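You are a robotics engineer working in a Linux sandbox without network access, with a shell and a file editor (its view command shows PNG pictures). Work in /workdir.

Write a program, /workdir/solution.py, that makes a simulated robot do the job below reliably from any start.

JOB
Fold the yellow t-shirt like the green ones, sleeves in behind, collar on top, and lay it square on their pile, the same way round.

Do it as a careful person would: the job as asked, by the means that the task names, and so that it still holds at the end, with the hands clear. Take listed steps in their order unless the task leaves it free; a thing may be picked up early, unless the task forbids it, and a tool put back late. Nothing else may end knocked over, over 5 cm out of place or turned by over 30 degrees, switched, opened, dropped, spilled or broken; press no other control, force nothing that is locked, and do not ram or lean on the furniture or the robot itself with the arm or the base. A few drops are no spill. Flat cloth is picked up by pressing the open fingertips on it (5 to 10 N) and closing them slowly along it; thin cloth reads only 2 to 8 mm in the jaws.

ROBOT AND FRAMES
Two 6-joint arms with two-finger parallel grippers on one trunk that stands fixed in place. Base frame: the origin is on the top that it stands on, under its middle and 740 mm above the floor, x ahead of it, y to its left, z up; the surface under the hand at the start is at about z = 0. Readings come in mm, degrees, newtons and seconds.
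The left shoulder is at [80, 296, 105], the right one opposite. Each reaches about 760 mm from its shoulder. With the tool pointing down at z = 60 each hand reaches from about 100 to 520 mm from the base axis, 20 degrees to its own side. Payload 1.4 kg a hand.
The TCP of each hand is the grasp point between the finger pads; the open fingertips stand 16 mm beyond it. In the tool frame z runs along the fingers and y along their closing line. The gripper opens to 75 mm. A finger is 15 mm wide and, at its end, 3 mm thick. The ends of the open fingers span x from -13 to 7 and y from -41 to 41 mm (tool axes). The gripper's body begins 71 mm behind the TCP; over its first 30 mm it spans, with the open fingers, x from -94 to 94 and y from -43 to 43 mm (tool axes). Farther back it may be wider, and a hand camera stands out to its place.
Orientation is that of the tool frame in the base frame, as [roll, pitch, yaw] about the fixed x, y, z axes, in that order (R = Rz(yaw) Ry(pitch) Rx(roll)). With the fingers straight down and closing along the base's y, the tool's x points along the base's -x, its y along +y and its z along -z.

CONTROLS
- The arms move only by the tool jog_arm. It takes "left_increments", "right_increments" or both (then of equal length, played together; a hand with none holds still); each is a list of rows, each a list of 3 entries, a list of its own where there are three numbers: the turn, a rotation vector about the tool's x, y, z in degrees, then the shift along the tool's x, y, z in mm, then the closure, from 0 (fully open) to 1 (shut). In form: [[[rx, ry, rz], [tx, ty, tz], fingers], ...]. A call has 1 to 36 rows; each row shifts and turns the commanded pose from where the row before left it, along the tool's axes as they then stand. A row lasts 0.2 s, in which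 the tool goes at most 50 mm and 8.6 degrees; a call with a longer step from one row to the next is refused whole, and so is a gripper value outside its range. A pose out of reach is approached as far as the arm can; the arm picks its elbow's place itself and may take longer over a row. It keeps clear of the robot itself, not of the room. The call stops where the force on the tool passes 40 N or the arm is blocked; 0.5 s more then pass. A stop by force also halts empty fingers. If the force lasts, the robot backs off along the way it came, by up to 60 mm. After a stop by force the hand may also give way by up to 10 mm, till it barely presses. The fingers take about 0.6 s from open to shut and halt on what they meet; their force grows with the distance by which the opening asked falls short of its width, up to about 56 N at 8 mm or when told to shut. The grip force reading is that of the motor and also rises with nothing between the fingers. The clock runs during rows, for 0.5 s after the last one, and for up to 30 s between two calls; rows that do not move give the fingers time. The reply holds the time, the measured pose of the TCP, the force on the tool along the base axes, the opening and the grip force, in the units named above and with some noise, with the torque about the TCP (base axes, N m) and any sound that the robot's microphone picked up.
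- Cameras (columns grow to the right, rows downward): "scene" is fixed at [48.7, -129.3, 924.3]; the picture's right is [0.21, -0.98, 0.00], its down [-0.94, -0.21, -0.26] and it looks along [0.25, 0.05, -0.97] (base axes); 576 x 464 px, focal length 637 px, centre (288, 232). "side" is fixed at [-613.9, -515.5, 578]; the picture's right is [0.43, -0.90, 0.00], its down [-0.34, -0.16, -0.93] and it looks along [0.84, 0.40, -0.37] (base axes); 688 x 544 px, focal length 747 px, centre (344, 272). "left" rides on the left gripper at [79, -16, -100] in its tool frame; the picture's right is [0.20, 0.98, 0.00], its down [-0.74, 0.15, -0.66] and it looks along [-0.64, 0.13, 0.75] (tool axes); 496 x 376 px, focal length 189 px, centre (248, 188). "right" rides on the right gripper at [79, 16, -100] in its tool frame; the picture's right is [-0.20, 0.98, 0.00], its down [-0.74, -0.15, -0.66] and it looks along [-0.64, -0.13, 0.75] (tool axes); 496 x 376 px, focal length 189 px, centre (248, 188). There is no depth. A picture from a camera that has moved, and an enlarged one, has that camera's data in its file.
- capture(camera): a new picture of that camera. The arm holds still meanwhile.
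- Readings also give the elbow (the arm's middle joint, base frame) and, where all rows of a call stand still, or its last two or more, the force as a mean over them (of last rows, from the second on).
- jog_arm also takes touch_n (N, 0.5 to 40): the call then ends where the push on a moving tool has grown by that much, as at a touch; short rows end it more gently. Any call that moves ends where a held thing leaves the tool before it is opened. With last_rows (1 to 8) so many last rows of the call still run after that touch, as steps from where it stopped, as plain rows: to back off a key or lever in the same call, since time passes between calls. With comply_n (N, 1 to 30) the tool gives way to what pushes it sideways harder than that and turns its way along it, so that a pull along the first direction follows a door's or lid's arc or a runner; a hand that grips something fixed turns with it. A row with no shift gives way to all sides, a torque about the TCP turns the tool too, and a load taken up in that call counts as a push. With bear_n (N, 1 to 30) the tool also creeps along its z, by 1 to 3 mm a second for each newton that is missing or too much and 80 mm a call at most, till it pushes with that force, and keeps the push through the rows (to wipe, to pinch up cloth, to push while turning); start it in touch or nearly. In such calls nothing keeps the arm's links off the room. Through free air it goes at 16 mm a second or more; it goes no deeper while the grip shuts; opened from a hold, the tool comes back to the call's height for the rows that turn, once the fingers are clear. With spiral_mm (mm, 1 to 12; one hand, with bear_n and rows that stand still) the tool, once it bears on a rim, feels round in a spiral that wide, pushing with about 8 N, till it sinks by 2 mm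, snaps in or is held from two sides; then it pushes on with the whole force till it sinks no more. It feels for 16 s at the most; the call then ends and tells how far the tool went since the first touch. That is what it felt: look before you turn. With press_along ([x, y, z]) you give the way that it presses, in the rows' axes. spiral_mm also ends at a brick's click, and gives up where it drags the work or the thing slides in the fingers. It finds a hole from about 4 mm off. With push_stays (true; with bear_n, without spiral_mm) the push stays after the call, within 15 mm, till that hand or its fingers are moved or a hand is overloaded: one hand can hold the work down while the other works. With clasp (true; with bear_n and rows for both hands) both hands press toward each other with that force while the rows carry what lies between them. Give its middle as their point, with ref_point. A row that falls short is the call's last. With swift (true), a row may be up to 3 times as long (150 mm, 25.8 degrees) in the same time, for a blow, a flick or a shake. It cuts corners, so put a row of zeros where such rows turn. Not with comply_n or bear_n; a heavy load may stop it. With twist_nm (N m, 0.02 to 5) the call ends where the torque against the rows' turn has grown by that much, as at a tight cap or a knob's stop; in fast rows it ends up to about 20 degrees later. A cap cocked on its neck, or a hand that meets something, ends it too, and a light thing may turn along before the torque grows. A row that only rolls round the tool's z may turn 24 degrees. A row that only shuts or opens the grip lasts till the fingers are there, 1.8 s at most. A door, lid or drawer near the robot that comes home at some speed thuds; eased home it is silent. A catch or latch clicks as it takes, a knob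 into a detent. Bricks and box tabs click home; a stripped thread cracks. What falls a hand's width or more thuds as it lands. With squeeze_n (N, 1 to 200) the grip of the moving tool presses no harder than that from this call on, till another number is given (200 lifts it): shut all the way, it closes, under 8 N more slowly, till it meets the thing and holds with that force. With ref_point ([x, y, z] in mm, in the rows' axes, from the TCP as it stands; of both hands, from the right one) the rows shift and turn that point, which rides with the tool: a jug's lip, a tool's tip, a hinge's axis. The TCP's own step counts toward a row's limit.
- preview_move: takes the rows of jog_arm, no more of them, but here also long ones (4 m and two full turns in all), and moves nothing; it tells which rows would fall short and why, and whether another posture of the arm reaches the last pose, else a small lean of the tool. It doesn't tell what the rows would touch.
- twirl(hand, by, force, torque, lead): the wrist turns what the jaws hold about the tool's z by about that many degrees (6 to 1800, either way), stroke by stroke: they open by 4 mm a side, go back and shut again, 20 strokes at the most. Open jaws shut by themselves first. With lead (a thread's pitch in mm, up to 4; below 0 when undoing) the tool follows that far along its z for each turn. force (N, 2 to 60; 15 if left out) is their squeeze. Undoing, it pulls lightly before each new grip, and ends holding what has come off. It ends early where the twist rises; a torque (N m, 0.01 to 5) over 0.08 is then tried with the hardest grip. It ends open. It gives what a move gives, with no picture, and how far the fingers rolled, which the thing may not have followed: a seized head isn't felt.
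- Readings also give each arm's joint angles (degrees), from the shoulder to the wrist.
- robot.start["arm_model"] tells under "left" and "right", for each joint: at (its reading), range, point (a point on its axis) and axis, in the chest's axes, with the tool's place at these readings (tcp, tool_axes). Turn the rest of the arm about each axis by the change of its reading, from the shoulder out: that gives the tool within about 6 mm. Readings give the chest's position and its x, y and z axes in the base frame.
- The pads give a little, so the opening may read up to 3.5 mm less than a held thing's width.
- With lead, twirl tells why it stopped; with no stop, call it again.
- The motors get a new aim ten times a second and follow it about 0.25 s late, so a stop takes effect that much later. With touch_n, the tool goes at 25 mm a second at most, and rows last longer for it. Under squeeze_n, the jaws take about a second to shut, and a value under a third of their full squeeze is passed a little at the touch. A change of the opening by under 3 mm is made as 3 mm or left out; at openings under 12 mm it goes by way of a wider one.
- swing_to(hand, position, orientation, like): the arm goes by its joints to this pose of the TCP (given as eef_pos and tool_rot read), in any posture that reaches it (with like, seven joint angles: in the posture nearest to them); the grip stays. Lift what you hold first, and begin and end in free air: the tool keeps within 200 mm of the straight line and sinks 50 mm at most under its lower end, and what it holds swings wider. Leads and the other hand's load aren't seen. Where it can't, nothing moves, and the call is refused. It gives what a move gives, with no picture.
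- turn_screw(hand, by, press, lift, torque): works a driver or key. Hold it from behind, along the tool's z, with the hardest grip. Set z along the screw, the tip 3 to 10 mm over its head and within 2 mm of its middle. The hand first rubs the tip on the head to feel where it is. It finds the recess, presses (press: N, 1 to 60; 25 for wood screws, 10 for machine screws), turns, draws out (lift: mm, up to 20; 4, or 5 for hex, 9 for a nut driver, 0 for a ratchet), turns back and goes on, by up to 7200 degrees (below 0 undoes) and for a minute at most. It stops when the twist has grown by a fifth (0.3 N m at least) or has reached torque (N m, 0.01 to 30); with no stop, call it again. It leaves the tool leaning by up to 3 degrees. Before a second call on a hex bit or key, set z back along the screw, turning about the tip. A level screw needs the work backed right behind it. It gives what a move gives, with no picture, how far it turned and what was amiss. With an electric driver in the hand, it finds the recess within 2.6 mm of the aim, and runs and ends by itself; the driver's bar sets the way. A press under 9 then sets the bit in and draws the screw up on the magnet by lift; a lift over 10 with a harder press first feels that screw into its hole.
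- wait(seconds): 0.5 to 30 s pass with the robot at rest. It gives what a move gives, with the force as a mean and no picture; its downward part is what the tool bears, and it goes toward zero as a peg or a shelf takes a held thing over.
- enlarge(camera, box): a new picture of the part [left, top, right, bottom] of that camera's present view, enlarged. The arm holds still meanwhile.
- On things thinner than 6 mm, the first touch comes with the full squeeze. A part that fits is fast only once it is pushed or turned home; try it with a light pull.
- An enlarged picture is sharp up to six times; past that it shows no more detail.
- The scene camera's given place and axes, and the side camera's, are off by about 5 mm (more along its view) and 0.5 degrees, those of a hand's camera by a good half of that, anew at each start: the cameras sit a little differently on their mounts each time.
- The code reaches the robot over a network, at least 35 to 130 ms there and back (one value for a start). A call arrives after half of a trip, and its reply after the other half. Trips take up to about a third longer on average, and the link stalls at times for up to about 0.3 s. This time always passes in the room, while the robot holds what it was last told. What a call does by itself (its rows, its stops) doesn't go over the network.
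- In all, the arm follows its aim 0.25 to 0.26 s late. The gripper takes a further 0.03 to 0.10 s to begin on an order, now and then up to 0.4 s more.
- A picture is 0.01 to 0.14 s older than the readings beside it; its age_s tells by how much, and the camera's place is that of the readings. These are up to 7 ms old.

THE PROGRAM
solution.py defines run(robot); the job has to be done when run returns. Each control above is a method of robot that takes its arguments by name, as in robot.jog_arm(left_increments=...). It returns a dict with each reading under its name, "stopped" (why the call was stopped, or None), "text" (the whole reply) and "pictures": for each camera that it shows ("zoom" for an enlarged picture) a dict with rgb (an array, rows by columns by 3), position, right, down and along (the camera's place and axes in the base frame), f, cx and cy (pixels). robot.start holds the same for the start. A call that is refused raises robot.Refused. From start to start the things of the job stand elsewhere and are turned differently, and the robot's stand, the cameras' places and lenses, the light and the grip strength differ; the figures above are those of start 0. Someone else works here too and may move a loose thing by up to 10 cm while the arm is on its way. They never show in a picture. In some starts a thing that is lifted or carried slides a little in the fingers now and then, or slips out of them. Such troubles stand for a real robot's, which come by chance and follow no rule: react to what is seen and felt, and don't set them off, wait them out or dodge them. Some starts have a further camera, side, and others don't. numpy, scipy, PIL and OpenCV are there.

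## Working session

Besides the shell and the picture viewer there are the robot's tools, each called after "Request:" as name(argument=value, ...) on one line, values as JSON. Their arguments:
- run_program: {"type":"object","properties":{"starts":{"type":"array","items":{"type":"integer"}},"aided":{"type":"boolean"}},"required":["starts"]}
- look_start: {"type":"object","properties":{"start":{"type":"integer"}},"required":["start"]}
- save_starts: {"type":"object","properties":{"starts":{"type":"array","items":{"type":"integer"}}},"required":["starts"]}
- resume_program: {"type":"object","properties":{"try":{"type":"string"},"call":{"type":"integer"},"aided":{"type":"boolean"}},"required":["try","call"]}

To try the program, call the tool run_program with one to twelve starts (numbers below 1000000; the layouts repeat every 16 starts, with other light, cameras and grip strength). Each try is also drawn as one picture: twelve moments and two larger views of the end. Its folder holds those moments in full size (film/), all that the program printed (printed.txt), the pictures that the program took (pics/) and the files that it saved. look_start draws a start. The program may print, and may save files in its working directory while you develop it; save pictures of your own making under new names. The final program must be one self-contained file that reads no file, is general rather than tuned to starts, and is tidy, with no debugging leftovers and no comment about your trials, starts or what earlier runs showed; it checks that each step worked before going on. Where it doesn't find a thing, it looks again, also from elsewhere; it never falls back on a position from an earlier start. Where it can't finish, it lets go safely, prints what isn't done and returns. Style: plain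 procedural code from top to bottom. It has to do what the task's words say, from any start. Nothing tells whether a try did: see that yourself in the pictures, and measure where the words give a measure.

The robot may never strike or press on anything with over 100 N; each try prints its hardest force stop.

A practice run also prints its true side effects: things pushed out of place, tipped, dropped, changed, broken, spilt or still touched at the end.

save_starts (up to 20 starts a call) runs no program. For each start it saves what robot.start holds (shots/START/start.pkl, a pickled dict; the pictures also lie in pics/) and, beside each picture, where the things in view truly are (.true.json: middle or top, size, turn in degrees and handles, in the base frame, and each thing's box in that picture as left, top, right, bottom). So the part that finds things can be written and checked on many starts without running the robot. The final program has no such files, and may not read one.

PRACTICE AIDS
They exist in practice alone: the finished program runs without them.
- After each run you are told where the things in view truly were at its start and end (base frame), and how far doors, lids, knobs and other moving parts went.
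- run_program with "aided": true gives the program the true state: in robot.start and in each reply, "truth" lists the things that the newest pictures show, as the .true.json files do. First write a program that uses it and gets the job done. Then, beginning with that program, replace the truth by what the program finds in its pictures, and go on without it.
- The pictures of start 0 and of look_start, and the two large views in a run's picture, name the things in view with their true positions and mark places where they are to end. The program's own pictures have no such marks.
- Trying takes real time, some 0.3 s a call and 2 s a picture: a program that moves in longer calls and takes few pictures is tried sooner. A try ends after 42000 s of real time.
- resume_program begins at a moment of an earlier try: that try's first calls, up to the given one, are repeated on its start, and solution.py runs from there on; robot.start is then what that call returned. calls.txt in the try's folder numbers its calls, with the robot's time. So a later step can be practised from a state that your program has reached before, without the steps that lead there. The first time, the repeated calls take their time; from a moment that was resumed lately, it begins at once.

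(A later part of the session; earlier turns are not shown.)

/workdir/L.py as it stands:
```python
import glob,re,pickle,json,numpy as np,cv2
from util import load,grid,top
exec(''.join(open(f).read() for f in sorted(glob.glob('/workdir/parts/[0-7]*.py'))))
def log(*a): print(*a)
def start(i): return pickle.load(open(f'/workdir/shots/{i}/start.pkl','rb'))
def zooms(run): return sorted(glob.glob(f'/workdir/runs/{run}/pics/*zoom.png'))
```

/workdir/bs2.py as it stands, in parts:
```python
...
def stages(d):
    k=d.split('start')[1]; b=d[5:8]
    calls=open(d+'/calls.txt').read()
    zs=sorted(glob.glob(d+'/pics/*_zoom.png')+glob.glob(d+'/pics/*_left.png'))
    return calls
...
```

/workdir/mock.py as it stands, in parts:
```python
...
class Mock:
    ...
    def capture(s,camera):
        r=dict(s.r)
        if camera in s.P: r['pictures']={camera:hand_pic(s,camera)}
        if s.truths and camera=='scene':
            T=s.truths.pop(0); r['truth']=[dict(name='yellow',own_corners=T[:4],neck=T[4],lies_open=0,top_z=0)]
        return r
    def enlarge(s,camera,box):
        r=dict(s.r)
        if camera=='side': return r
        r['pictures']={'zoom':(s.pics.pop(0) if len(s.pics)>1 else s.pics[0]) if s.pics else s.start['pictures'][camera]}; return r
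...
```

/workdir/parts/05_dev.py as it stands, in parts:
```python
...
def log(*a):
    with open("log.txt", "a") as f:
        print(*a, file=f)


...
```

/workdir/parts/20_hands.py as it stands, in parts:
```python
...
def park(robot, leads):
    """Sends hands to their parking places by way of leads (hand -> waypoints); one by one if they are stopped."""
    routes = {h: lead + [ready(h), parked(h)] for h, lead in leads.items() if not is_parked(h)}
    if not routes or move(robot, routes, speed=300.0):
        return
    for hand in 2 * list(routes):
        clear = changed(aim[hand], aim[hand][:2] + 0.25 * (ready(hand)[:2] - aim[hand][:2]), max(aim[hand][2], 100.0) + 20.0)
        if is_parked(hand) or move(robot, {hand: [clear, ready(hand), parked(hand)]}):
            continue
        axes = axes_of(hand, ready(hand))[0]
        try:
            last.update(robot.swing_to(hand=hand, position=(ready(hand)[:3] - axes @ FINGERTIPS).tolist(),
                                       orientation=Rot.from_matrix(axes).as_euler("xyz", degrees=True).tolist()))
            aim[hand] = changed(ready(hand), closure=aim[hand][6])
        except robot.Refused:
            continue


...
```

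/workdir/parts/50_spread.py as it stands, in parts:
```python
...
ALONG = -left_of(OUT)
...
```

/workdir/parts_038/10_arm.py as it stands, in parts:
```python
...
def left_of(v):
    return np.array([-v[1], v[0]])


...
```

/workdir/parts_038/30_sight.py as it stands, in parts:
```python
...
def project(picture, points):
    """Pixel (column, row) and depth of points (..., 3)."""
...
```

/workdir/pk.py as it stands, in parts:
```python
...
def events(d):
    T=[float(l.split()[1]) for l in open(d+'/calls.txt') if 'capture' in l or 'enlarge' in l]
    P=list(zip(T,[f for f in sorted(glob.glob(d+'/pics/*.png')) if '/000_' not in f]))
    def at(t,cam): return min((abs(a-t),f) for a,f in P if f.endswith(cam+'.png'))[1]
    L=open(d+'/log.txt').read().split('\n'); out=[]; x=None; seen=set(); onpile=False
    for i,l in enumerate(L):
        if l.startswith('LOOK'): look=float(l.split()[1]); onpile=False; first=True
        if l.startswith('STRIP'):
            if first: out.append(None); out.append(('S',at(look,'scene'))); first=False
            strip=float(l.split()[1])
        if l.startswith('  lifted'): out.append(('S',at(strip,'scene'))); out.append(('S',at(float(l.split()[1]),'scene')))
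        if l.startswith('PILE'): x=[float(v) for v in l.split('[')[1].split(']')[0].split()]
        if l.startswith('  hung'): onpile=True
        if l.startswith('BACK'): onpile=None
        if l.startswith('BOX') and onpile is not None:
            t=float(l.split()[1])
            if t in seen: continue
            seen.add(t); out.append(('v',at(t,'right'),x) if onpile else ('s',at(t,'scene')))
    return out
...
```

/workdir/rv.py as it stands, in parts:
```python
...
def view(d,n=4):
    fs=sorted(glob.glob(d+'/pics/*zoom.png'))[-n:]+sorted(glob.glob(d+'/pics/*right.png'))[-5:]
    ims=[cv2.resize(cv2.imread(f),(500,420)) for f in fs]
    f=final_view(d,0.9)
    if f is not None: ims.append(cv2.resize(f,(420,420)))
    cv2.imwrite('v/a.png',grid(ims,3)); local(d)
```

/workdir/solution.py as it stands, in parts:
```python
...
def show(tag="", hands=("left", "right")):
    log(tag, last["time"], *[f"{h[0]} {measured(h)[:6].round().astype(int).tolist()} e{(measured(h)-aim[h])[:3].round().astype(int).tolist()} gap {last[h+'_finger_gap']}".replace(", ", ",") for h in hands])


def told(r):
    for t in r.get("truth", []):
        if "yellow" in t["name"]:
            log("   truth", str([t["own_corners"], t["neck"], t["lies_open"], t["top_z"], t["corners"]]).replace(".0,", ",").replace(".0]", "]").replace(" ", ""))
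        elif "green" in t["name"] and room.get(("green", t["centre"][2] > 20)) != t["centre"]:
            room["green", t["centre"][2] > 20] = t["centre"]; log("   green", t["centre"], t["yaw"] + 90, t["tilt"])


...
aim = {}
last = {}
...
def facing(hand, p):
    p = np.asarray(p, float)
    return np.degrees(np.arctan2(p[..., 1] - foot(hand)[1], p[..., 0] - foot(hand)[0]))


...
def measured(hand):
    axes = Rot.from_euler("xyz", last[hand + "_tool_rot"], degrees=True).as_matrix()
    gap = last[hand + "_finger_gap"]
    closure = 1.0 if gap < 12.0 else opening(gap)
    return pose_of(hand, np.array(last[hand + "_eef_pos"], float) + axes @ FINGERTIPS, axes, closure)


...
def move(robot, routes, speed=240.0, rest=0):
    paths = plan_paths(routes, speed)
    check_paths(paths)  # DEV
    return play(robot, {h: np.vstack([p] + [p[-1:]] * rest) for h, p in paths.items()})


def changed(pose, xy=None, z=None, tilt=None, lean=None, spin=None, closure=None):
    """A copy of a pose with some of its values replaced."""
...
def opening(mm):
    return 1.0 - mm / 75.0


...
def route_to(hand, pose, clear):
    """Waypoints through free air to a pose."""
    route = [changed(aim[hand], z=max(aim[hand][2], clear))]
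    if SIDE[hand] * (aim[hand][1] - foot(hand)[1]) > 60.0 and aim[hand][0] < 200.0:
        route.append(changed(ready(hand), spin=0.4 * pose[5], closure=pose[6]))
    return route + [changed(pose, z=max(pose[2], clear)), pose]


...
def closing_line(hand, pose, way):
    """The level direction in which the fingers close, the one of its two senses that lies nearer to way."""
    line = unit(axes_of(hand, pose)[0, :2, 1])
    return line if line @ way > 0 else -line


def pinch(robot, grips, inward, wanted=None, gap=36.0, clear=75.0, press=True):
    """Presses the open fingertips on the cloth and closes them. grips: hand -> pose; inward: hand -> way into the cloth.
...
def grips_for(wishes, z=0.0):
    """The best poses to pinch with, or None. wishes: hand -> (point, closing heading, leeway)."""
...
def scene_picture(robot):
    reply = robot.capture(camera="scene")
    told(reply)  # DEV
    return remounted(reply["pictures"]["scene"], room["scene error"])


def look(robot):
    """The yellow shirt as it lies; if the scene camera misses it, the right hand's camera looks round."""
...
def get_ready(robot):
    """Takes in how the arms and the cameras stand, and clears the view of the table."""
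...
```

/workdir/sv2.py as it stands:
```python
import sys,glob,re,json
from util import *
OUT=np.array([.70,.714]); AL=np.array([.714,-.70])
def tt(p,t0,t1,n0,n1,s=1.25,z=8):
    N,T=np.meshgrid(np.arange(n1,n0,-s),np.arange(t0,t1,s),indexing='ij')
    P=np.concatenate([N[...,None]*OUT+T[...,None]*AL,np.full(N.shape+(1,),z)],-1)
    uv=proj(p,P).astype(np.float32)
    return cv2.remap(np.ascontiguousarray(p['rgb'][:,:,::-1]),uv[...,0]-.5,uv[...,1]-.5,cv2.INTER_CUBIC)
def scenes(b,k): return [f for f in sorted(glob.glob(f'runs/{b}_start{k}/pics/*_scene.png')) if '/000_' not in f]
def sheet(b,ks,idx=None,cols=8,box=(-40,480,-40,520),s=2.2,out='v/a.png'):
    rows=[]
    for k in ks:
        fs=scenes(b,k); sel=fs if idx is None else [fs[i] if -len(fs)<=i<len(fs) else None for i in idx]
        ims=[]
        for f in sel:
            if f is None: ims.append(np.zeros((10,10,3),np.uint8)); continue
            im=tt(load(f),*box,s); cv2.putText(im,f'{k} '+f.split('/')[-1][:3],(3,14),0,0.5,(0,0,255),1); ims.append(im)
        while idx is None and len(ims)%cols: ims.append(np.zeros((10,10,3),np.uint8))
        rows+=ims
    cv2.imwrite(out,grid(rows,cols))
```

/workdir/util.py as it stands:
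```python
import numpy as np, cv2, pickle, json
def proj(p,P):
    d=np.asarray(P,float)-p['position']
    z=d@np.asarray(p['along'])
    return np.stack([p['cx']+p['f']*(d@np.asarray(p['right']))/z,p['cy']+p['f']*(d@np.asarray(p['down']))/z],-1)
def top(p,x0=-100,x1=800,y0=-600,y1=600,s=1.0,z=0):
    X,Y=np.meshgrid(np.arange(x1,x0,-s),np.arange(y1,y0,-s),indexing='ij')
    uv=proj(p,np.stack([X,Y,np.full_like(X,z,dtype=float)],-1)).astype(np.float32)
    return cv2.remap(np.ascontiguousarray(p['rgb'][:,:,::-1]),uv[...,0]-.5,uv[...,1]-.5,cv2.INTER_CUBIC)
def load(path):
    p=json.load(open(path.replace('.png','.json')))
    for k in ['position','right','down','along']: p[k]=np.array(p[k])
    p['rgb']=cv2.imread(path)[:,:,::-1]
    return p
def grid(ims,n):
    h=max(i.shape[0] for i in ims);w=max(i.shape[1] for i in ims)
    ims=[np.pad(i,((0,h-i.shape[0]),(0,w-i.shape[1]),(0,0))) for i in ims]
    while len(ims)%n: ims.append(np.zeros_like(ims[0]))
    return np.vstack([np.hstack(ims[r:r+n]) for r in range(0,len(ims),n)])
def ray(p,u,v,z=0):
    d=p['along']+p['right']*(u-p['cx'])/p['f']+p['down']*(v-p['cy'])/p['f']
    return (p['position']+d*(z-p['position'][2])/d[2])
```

View /workdir/v/a.png

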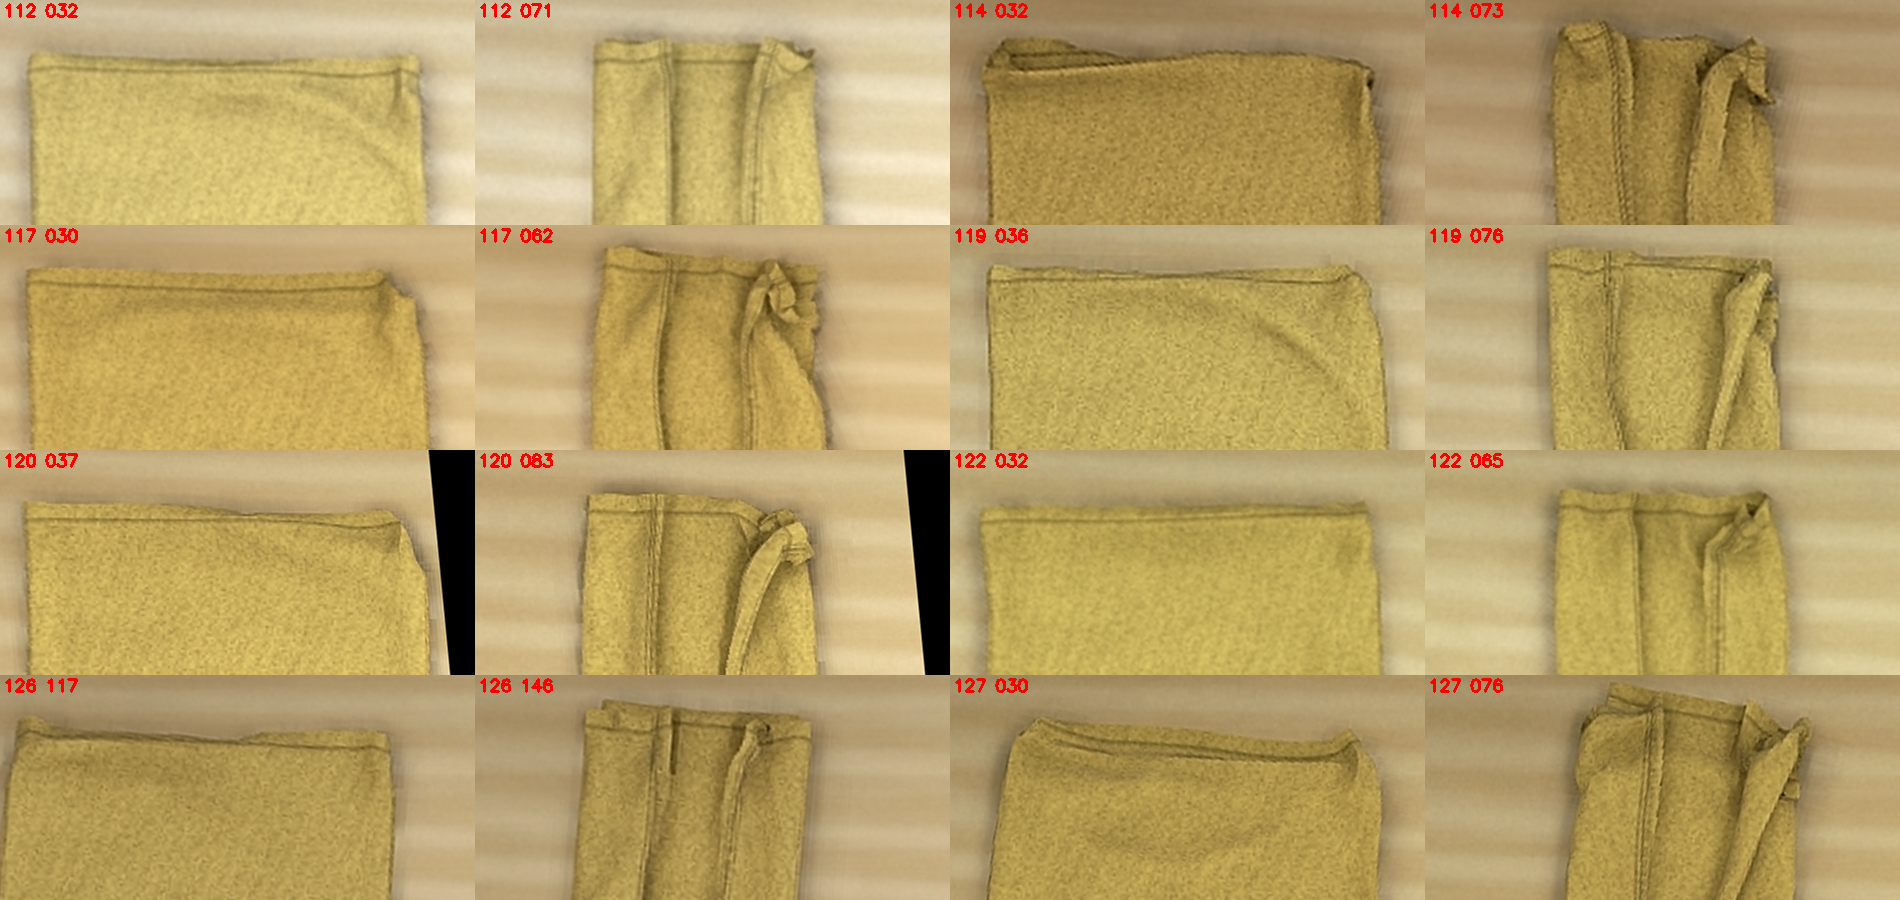

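```bash
cd /workdir; python - <<'E'
from pk import *
ims=[]
for k in (112,114,117,119,120,122,126,127):
    d=f'runs/039_start{k}'
    fs=sorted(glob.glob(d+'/pics/*_left.png'))[1:]
    L=[l for l in open(d+'/log.txt') if l.startswith('  edge left')]
    T=[float(l.split()[1]) for l in open(d+'/calls.txt') if 'capture' in l or 'enlarge' in l]
    for f,l in zip(fs,L):
        v=np.array([float(x) for x in l.split('[')[1].split(']')[0].split()])
        if v[0]>500:
            p=load(f); im=np.ascontiguousarray(p['rgb'][:,:,::-1]); im=cv2.resize(im,None,fx=2,fy=2,interpolation=cv2.INTER_CUBIC)
            inward=-ALONG; near=left_of(inward)*np.sign(left_of(inward)@(np.array(p['position'])[:2]-v[:2]))
            for s in range(-60,61,10):
                for o in (6,14):
                    u=project(p,[*(v[:2]+s*inward+o*near),v[2]+2])[0]*2; cv2.circle(im,(int(u[0]),int(u[1])),2,(0,0,255) if s else (255,0,0),-1)
            im=im[200:700,250:750].copy(); cv2.putText(im,str(k)+l[10:-1],(3,16),0,0.55,(0,0,255),2); ims.append(im); break
cv2.imwrite('v/a.png',grid(ims,4))
E
```

```text
(no output)
```

View /workdir/v/a.png

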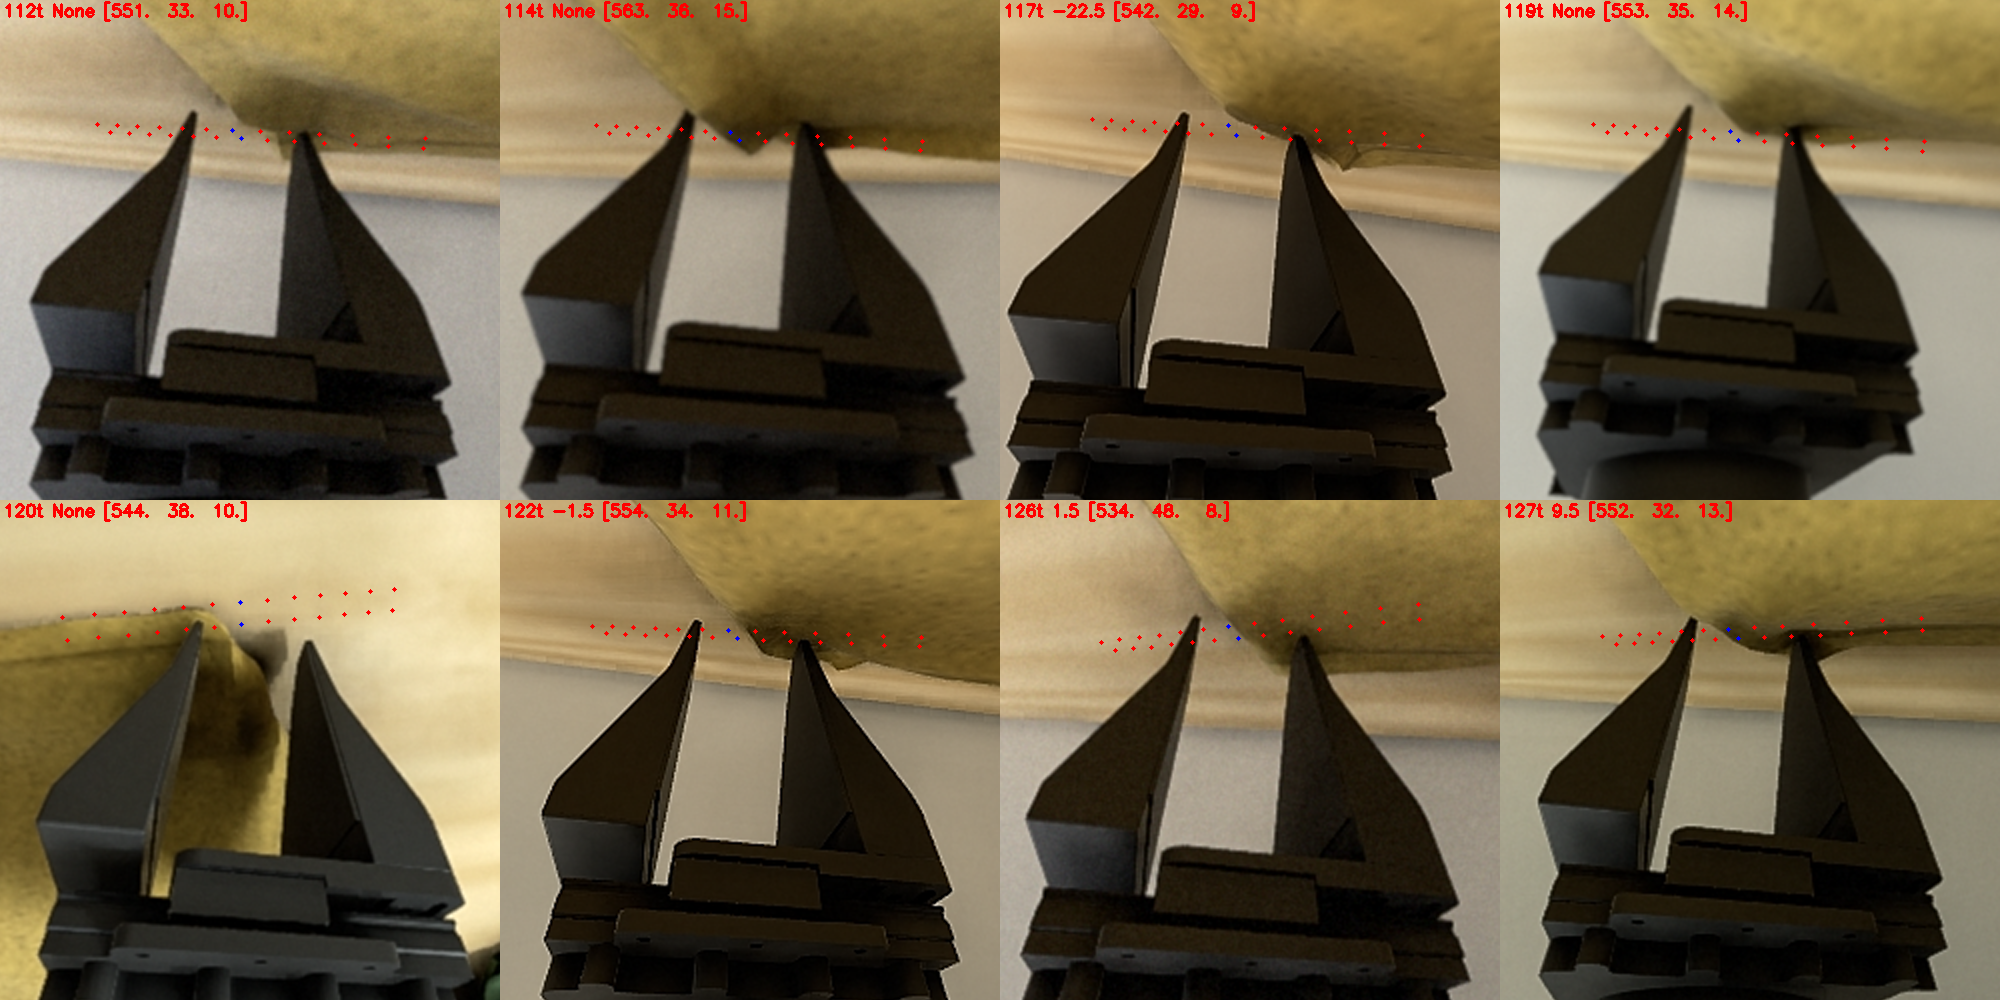

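```bash
cd /workdir; cp -r parts parts_039; cat x_begin.py; cat b.sh; cat > x_loose.py <<'E'


def run(robot):
    get_ready(robot)
    shirt = look(robot)
    p = scene_picture(robot)
    u = project(p, [170, -180, 20])[0]
    robot.enlarge(camera="scene", box=[int(u[0] - 50), int(u[1] - 45), int(u[0] + 50), int(u[1] + 45)])
    sides = spatial.ConvexHull(shirt["outline"]).equations
    depths = -(shirt["outline"] @ sides[:, :2].T + sides[:, 2])
    notch = np.argmax(depths.min(1))
    inward = -sides[np.argmin(depths[notch]), :2]
    log("notch", shirt["outline"][notch], inward.round(2))
    xy = shirt["outline"][notch] + 18.0 * inward
    g = grips_for({"right": (xy, facing("right", xy) + 90.0, 45.0)}, 18.0)["right"]
    line = closing_line("right", g, inward)
    s = changed(g, g[:2] - 8.0 * line, closure=opening(45))
    move(robot, {"right": route_to("right", changed(s, z=60.0), 80.0)}, speed=300.0, rest=2)
    robot.capture(camera="right"); show("h", ["right"])
    move(robot, {"right": [changed(s, s[:2] - 0.5 * (measured("right")[:2] - s[:2]))]}, rest=2)
    told(robot.capture(camera="right")); show("l", ["right"])
E
cat parts/*.py x_loose.py > solution.py
```

```text
CAP = 9999.0
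def begin(robot):
    last.update(robot.wait(seconds=0.5))
    for hand in SIDE:
        anchor(robot, hand)
    room["lenient"] = True
    room["scene error"] = scene_error(robot.capture(camera="scene")["pictures"]["scene"])
    try: room["side"] = robot.capture(camera="side")["pictures"]["side"]
    except Exception: pass
    axes, picture = axes_of("right", aim["right"])[0], robot.capture(camera="right")["pictures"]["right"]
    room["right lens"] = {**picture, "position": (np.asarray(picture["position"], float) - aim["right"][:3]) @ axes,
                          **{k: np.asarray(picture[k], float) @ axes for k in ("right", "down", "along")}}


cat parts/*.py > solution.py
```

Request:
run_program(starts=[113,126,109,112], aided=true)

```text
start 113: the program ran to its end; ended at 8 s after 8 calls; force stops 0; side effects: fair tee is still touched; picture: runs/040_start113/film.png
truly, at the start (base frame, mm): yellow stamped t-shirt middle [228.0, -173.0, 30.0], its own corners (two of the hem, then the upper outer ends) [[195.0, -189.0, 2.0], [161.0, -141.0, 2.0], [174.0, -181.0, 23.0], [252.0, -148.0, 2.0]], the middle of its top edge [207.0, -104.0, 2.0], 21% lying open; folded green t-shirt middle [397.0, -492.0, 31.0], turned -24.0 degrees; folded green t-shirt middle [397.0, -480.0, 10.0], turned -27.0 degrees
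truly, at the end (base frame, mm): yellow stamped t-shirt middle [228.0, -172.0, 27.0], its own corners (two of the hem, then the upper outer ends) [[196.0, -189.0, 1.0], [162.0, -138.0, 2.0], [176.0, -181.0, 12.0], [253.0, -148.0, 1.0]], the middle of its top edge [207.0, -100.0, 2.0], 21% lying open; folded green t-shirt middle [397.0, -480.0, 10.0], turned -27.0 degrees; folded green t-shirt middle [397.0, -492.0, 31.0], turned -24.0 degrees

start 126: the program ran to its end; ended at 8 s after 8 calls; force stops 0; side effects: fair tee is still touched; picture: runs/040_start126/film.png
truly, at the start (base frame, mm): yellow stamped t-shirt middle [228.0, -173.0, 30.0], its own corners (two of the hem, then the upper outer ends) [[195.0, -189.0, 2.0], [161.0, -141.0, 2.0], [174.0, -181.0, 23.0], [252.0, -148.0, 2.0]], the middle of its top edge [207.0, -104.0, 2.0], 21% lying open; folded green t-shirt middle [449.0, -374.0, 31.0], turned -75.0 degrees; folded green t-shirt middle [453.0, -366.0, 10.0], turned -77.0 degrees
truly, at the end (base frame, mm): yellow stamped t-shirt middle [228.0, -171.0, 27.0], its own corners (two of the hem, then the upper outer ends) [[196.0, -189.0, 1.0], [162.0, -139.0, 2.0], [177.0, -181.0, 13.0], [253.0, -148.0, 1.0]], the middle of its top edge [207.0, -101.0, 2.0], 21% lying open; folded green t-shirt middle [453.0, -366.0, 10.0], turned -77.0 degrees; folded green t-shirt middle [449.0, -374.0, 31.0], turned -75.0 degrees

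start 109: the program ran to its end; ended at 7 s after 8 calls; force stops 0; side effects: fair tee is still touched; picture: runs/040_start109/film.png
truly, at the start (base frame, mm): yellow stamped t-shirt middle [228.0, -173.0, 30.0], its own corners (two of the hem, then the upper outer ends) [[195.0, -189.0, 2.0], [161.0, -141.0, 2.0], [174.0, -181.0, 23.0], [252.0, -148.0, 2.0]], the middle of its top edge [207.0, -104.0, 2.0], 21% lying open; folded green t-shirt middle [450.0, -528.0, 31.0], turned -41.0 degrees; folded green t-shirt middle [453.0, -515.0, 10.0], turned -43.0 degrees
truly, at the end (base frame, mm): yellow stamped t-shirt middle [228.0, -171.0, 27.0], its own corners (two of the hem, then the upper outer ends) [[196.0, -189.0, 1.0], [162.0, -140.0, 2.0], [176.0, -181.0, 14.0], [252.0, -148.0, 2.0]], the middle of its top edge [207.0, -101.0, 1.0], 21% lying open

start 112: the program ran to its end; ended at 8 s after 8 calls; force stops 0; side effects: fair tee is still touched; picture: runs/040_start112/film.png
truly, at the start (base frame, mm): yellow stamped t-shirt middle [228.0, -173.0, 30.0], its own corners (two of the hem, then the upper outer ends) [[195.0, -189.0, 2.0], [161.0, -141.0, 2.0], [174.0, -181.0, 23.0], [252.0, -148.0, 2.0]], the middle of its top edge [207.0, -104.0, 2.0], 21% lying open; folded green t-shirt middle [449.0, -400.0, 31.0], turned -61.0 degrees; folded green t-shirt middle [455.0, -392.0, 10.0], turned -63.0 degrees
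truly, at the end (base frame, mm): yellow stamped t-shirt middle [227.0, -172.0, 27.0], its own corners (two of the hem, then the upper outer ends) [[196.0, -189.0, 1.0], [162.0, -139.0, 2.0], [176.0, -180.0, 12.0], [252.0, -148.0, 1.0]], the middle of its top edge [207.0, -100.0, 2.0], 21% lying open; folded green t-shirt middle [455.0, -392.0, 10.0], turned -63.0 degrees; folded green t-shirt middle [449.0, -400.0, 31.0], turned -61.0 degrees
```

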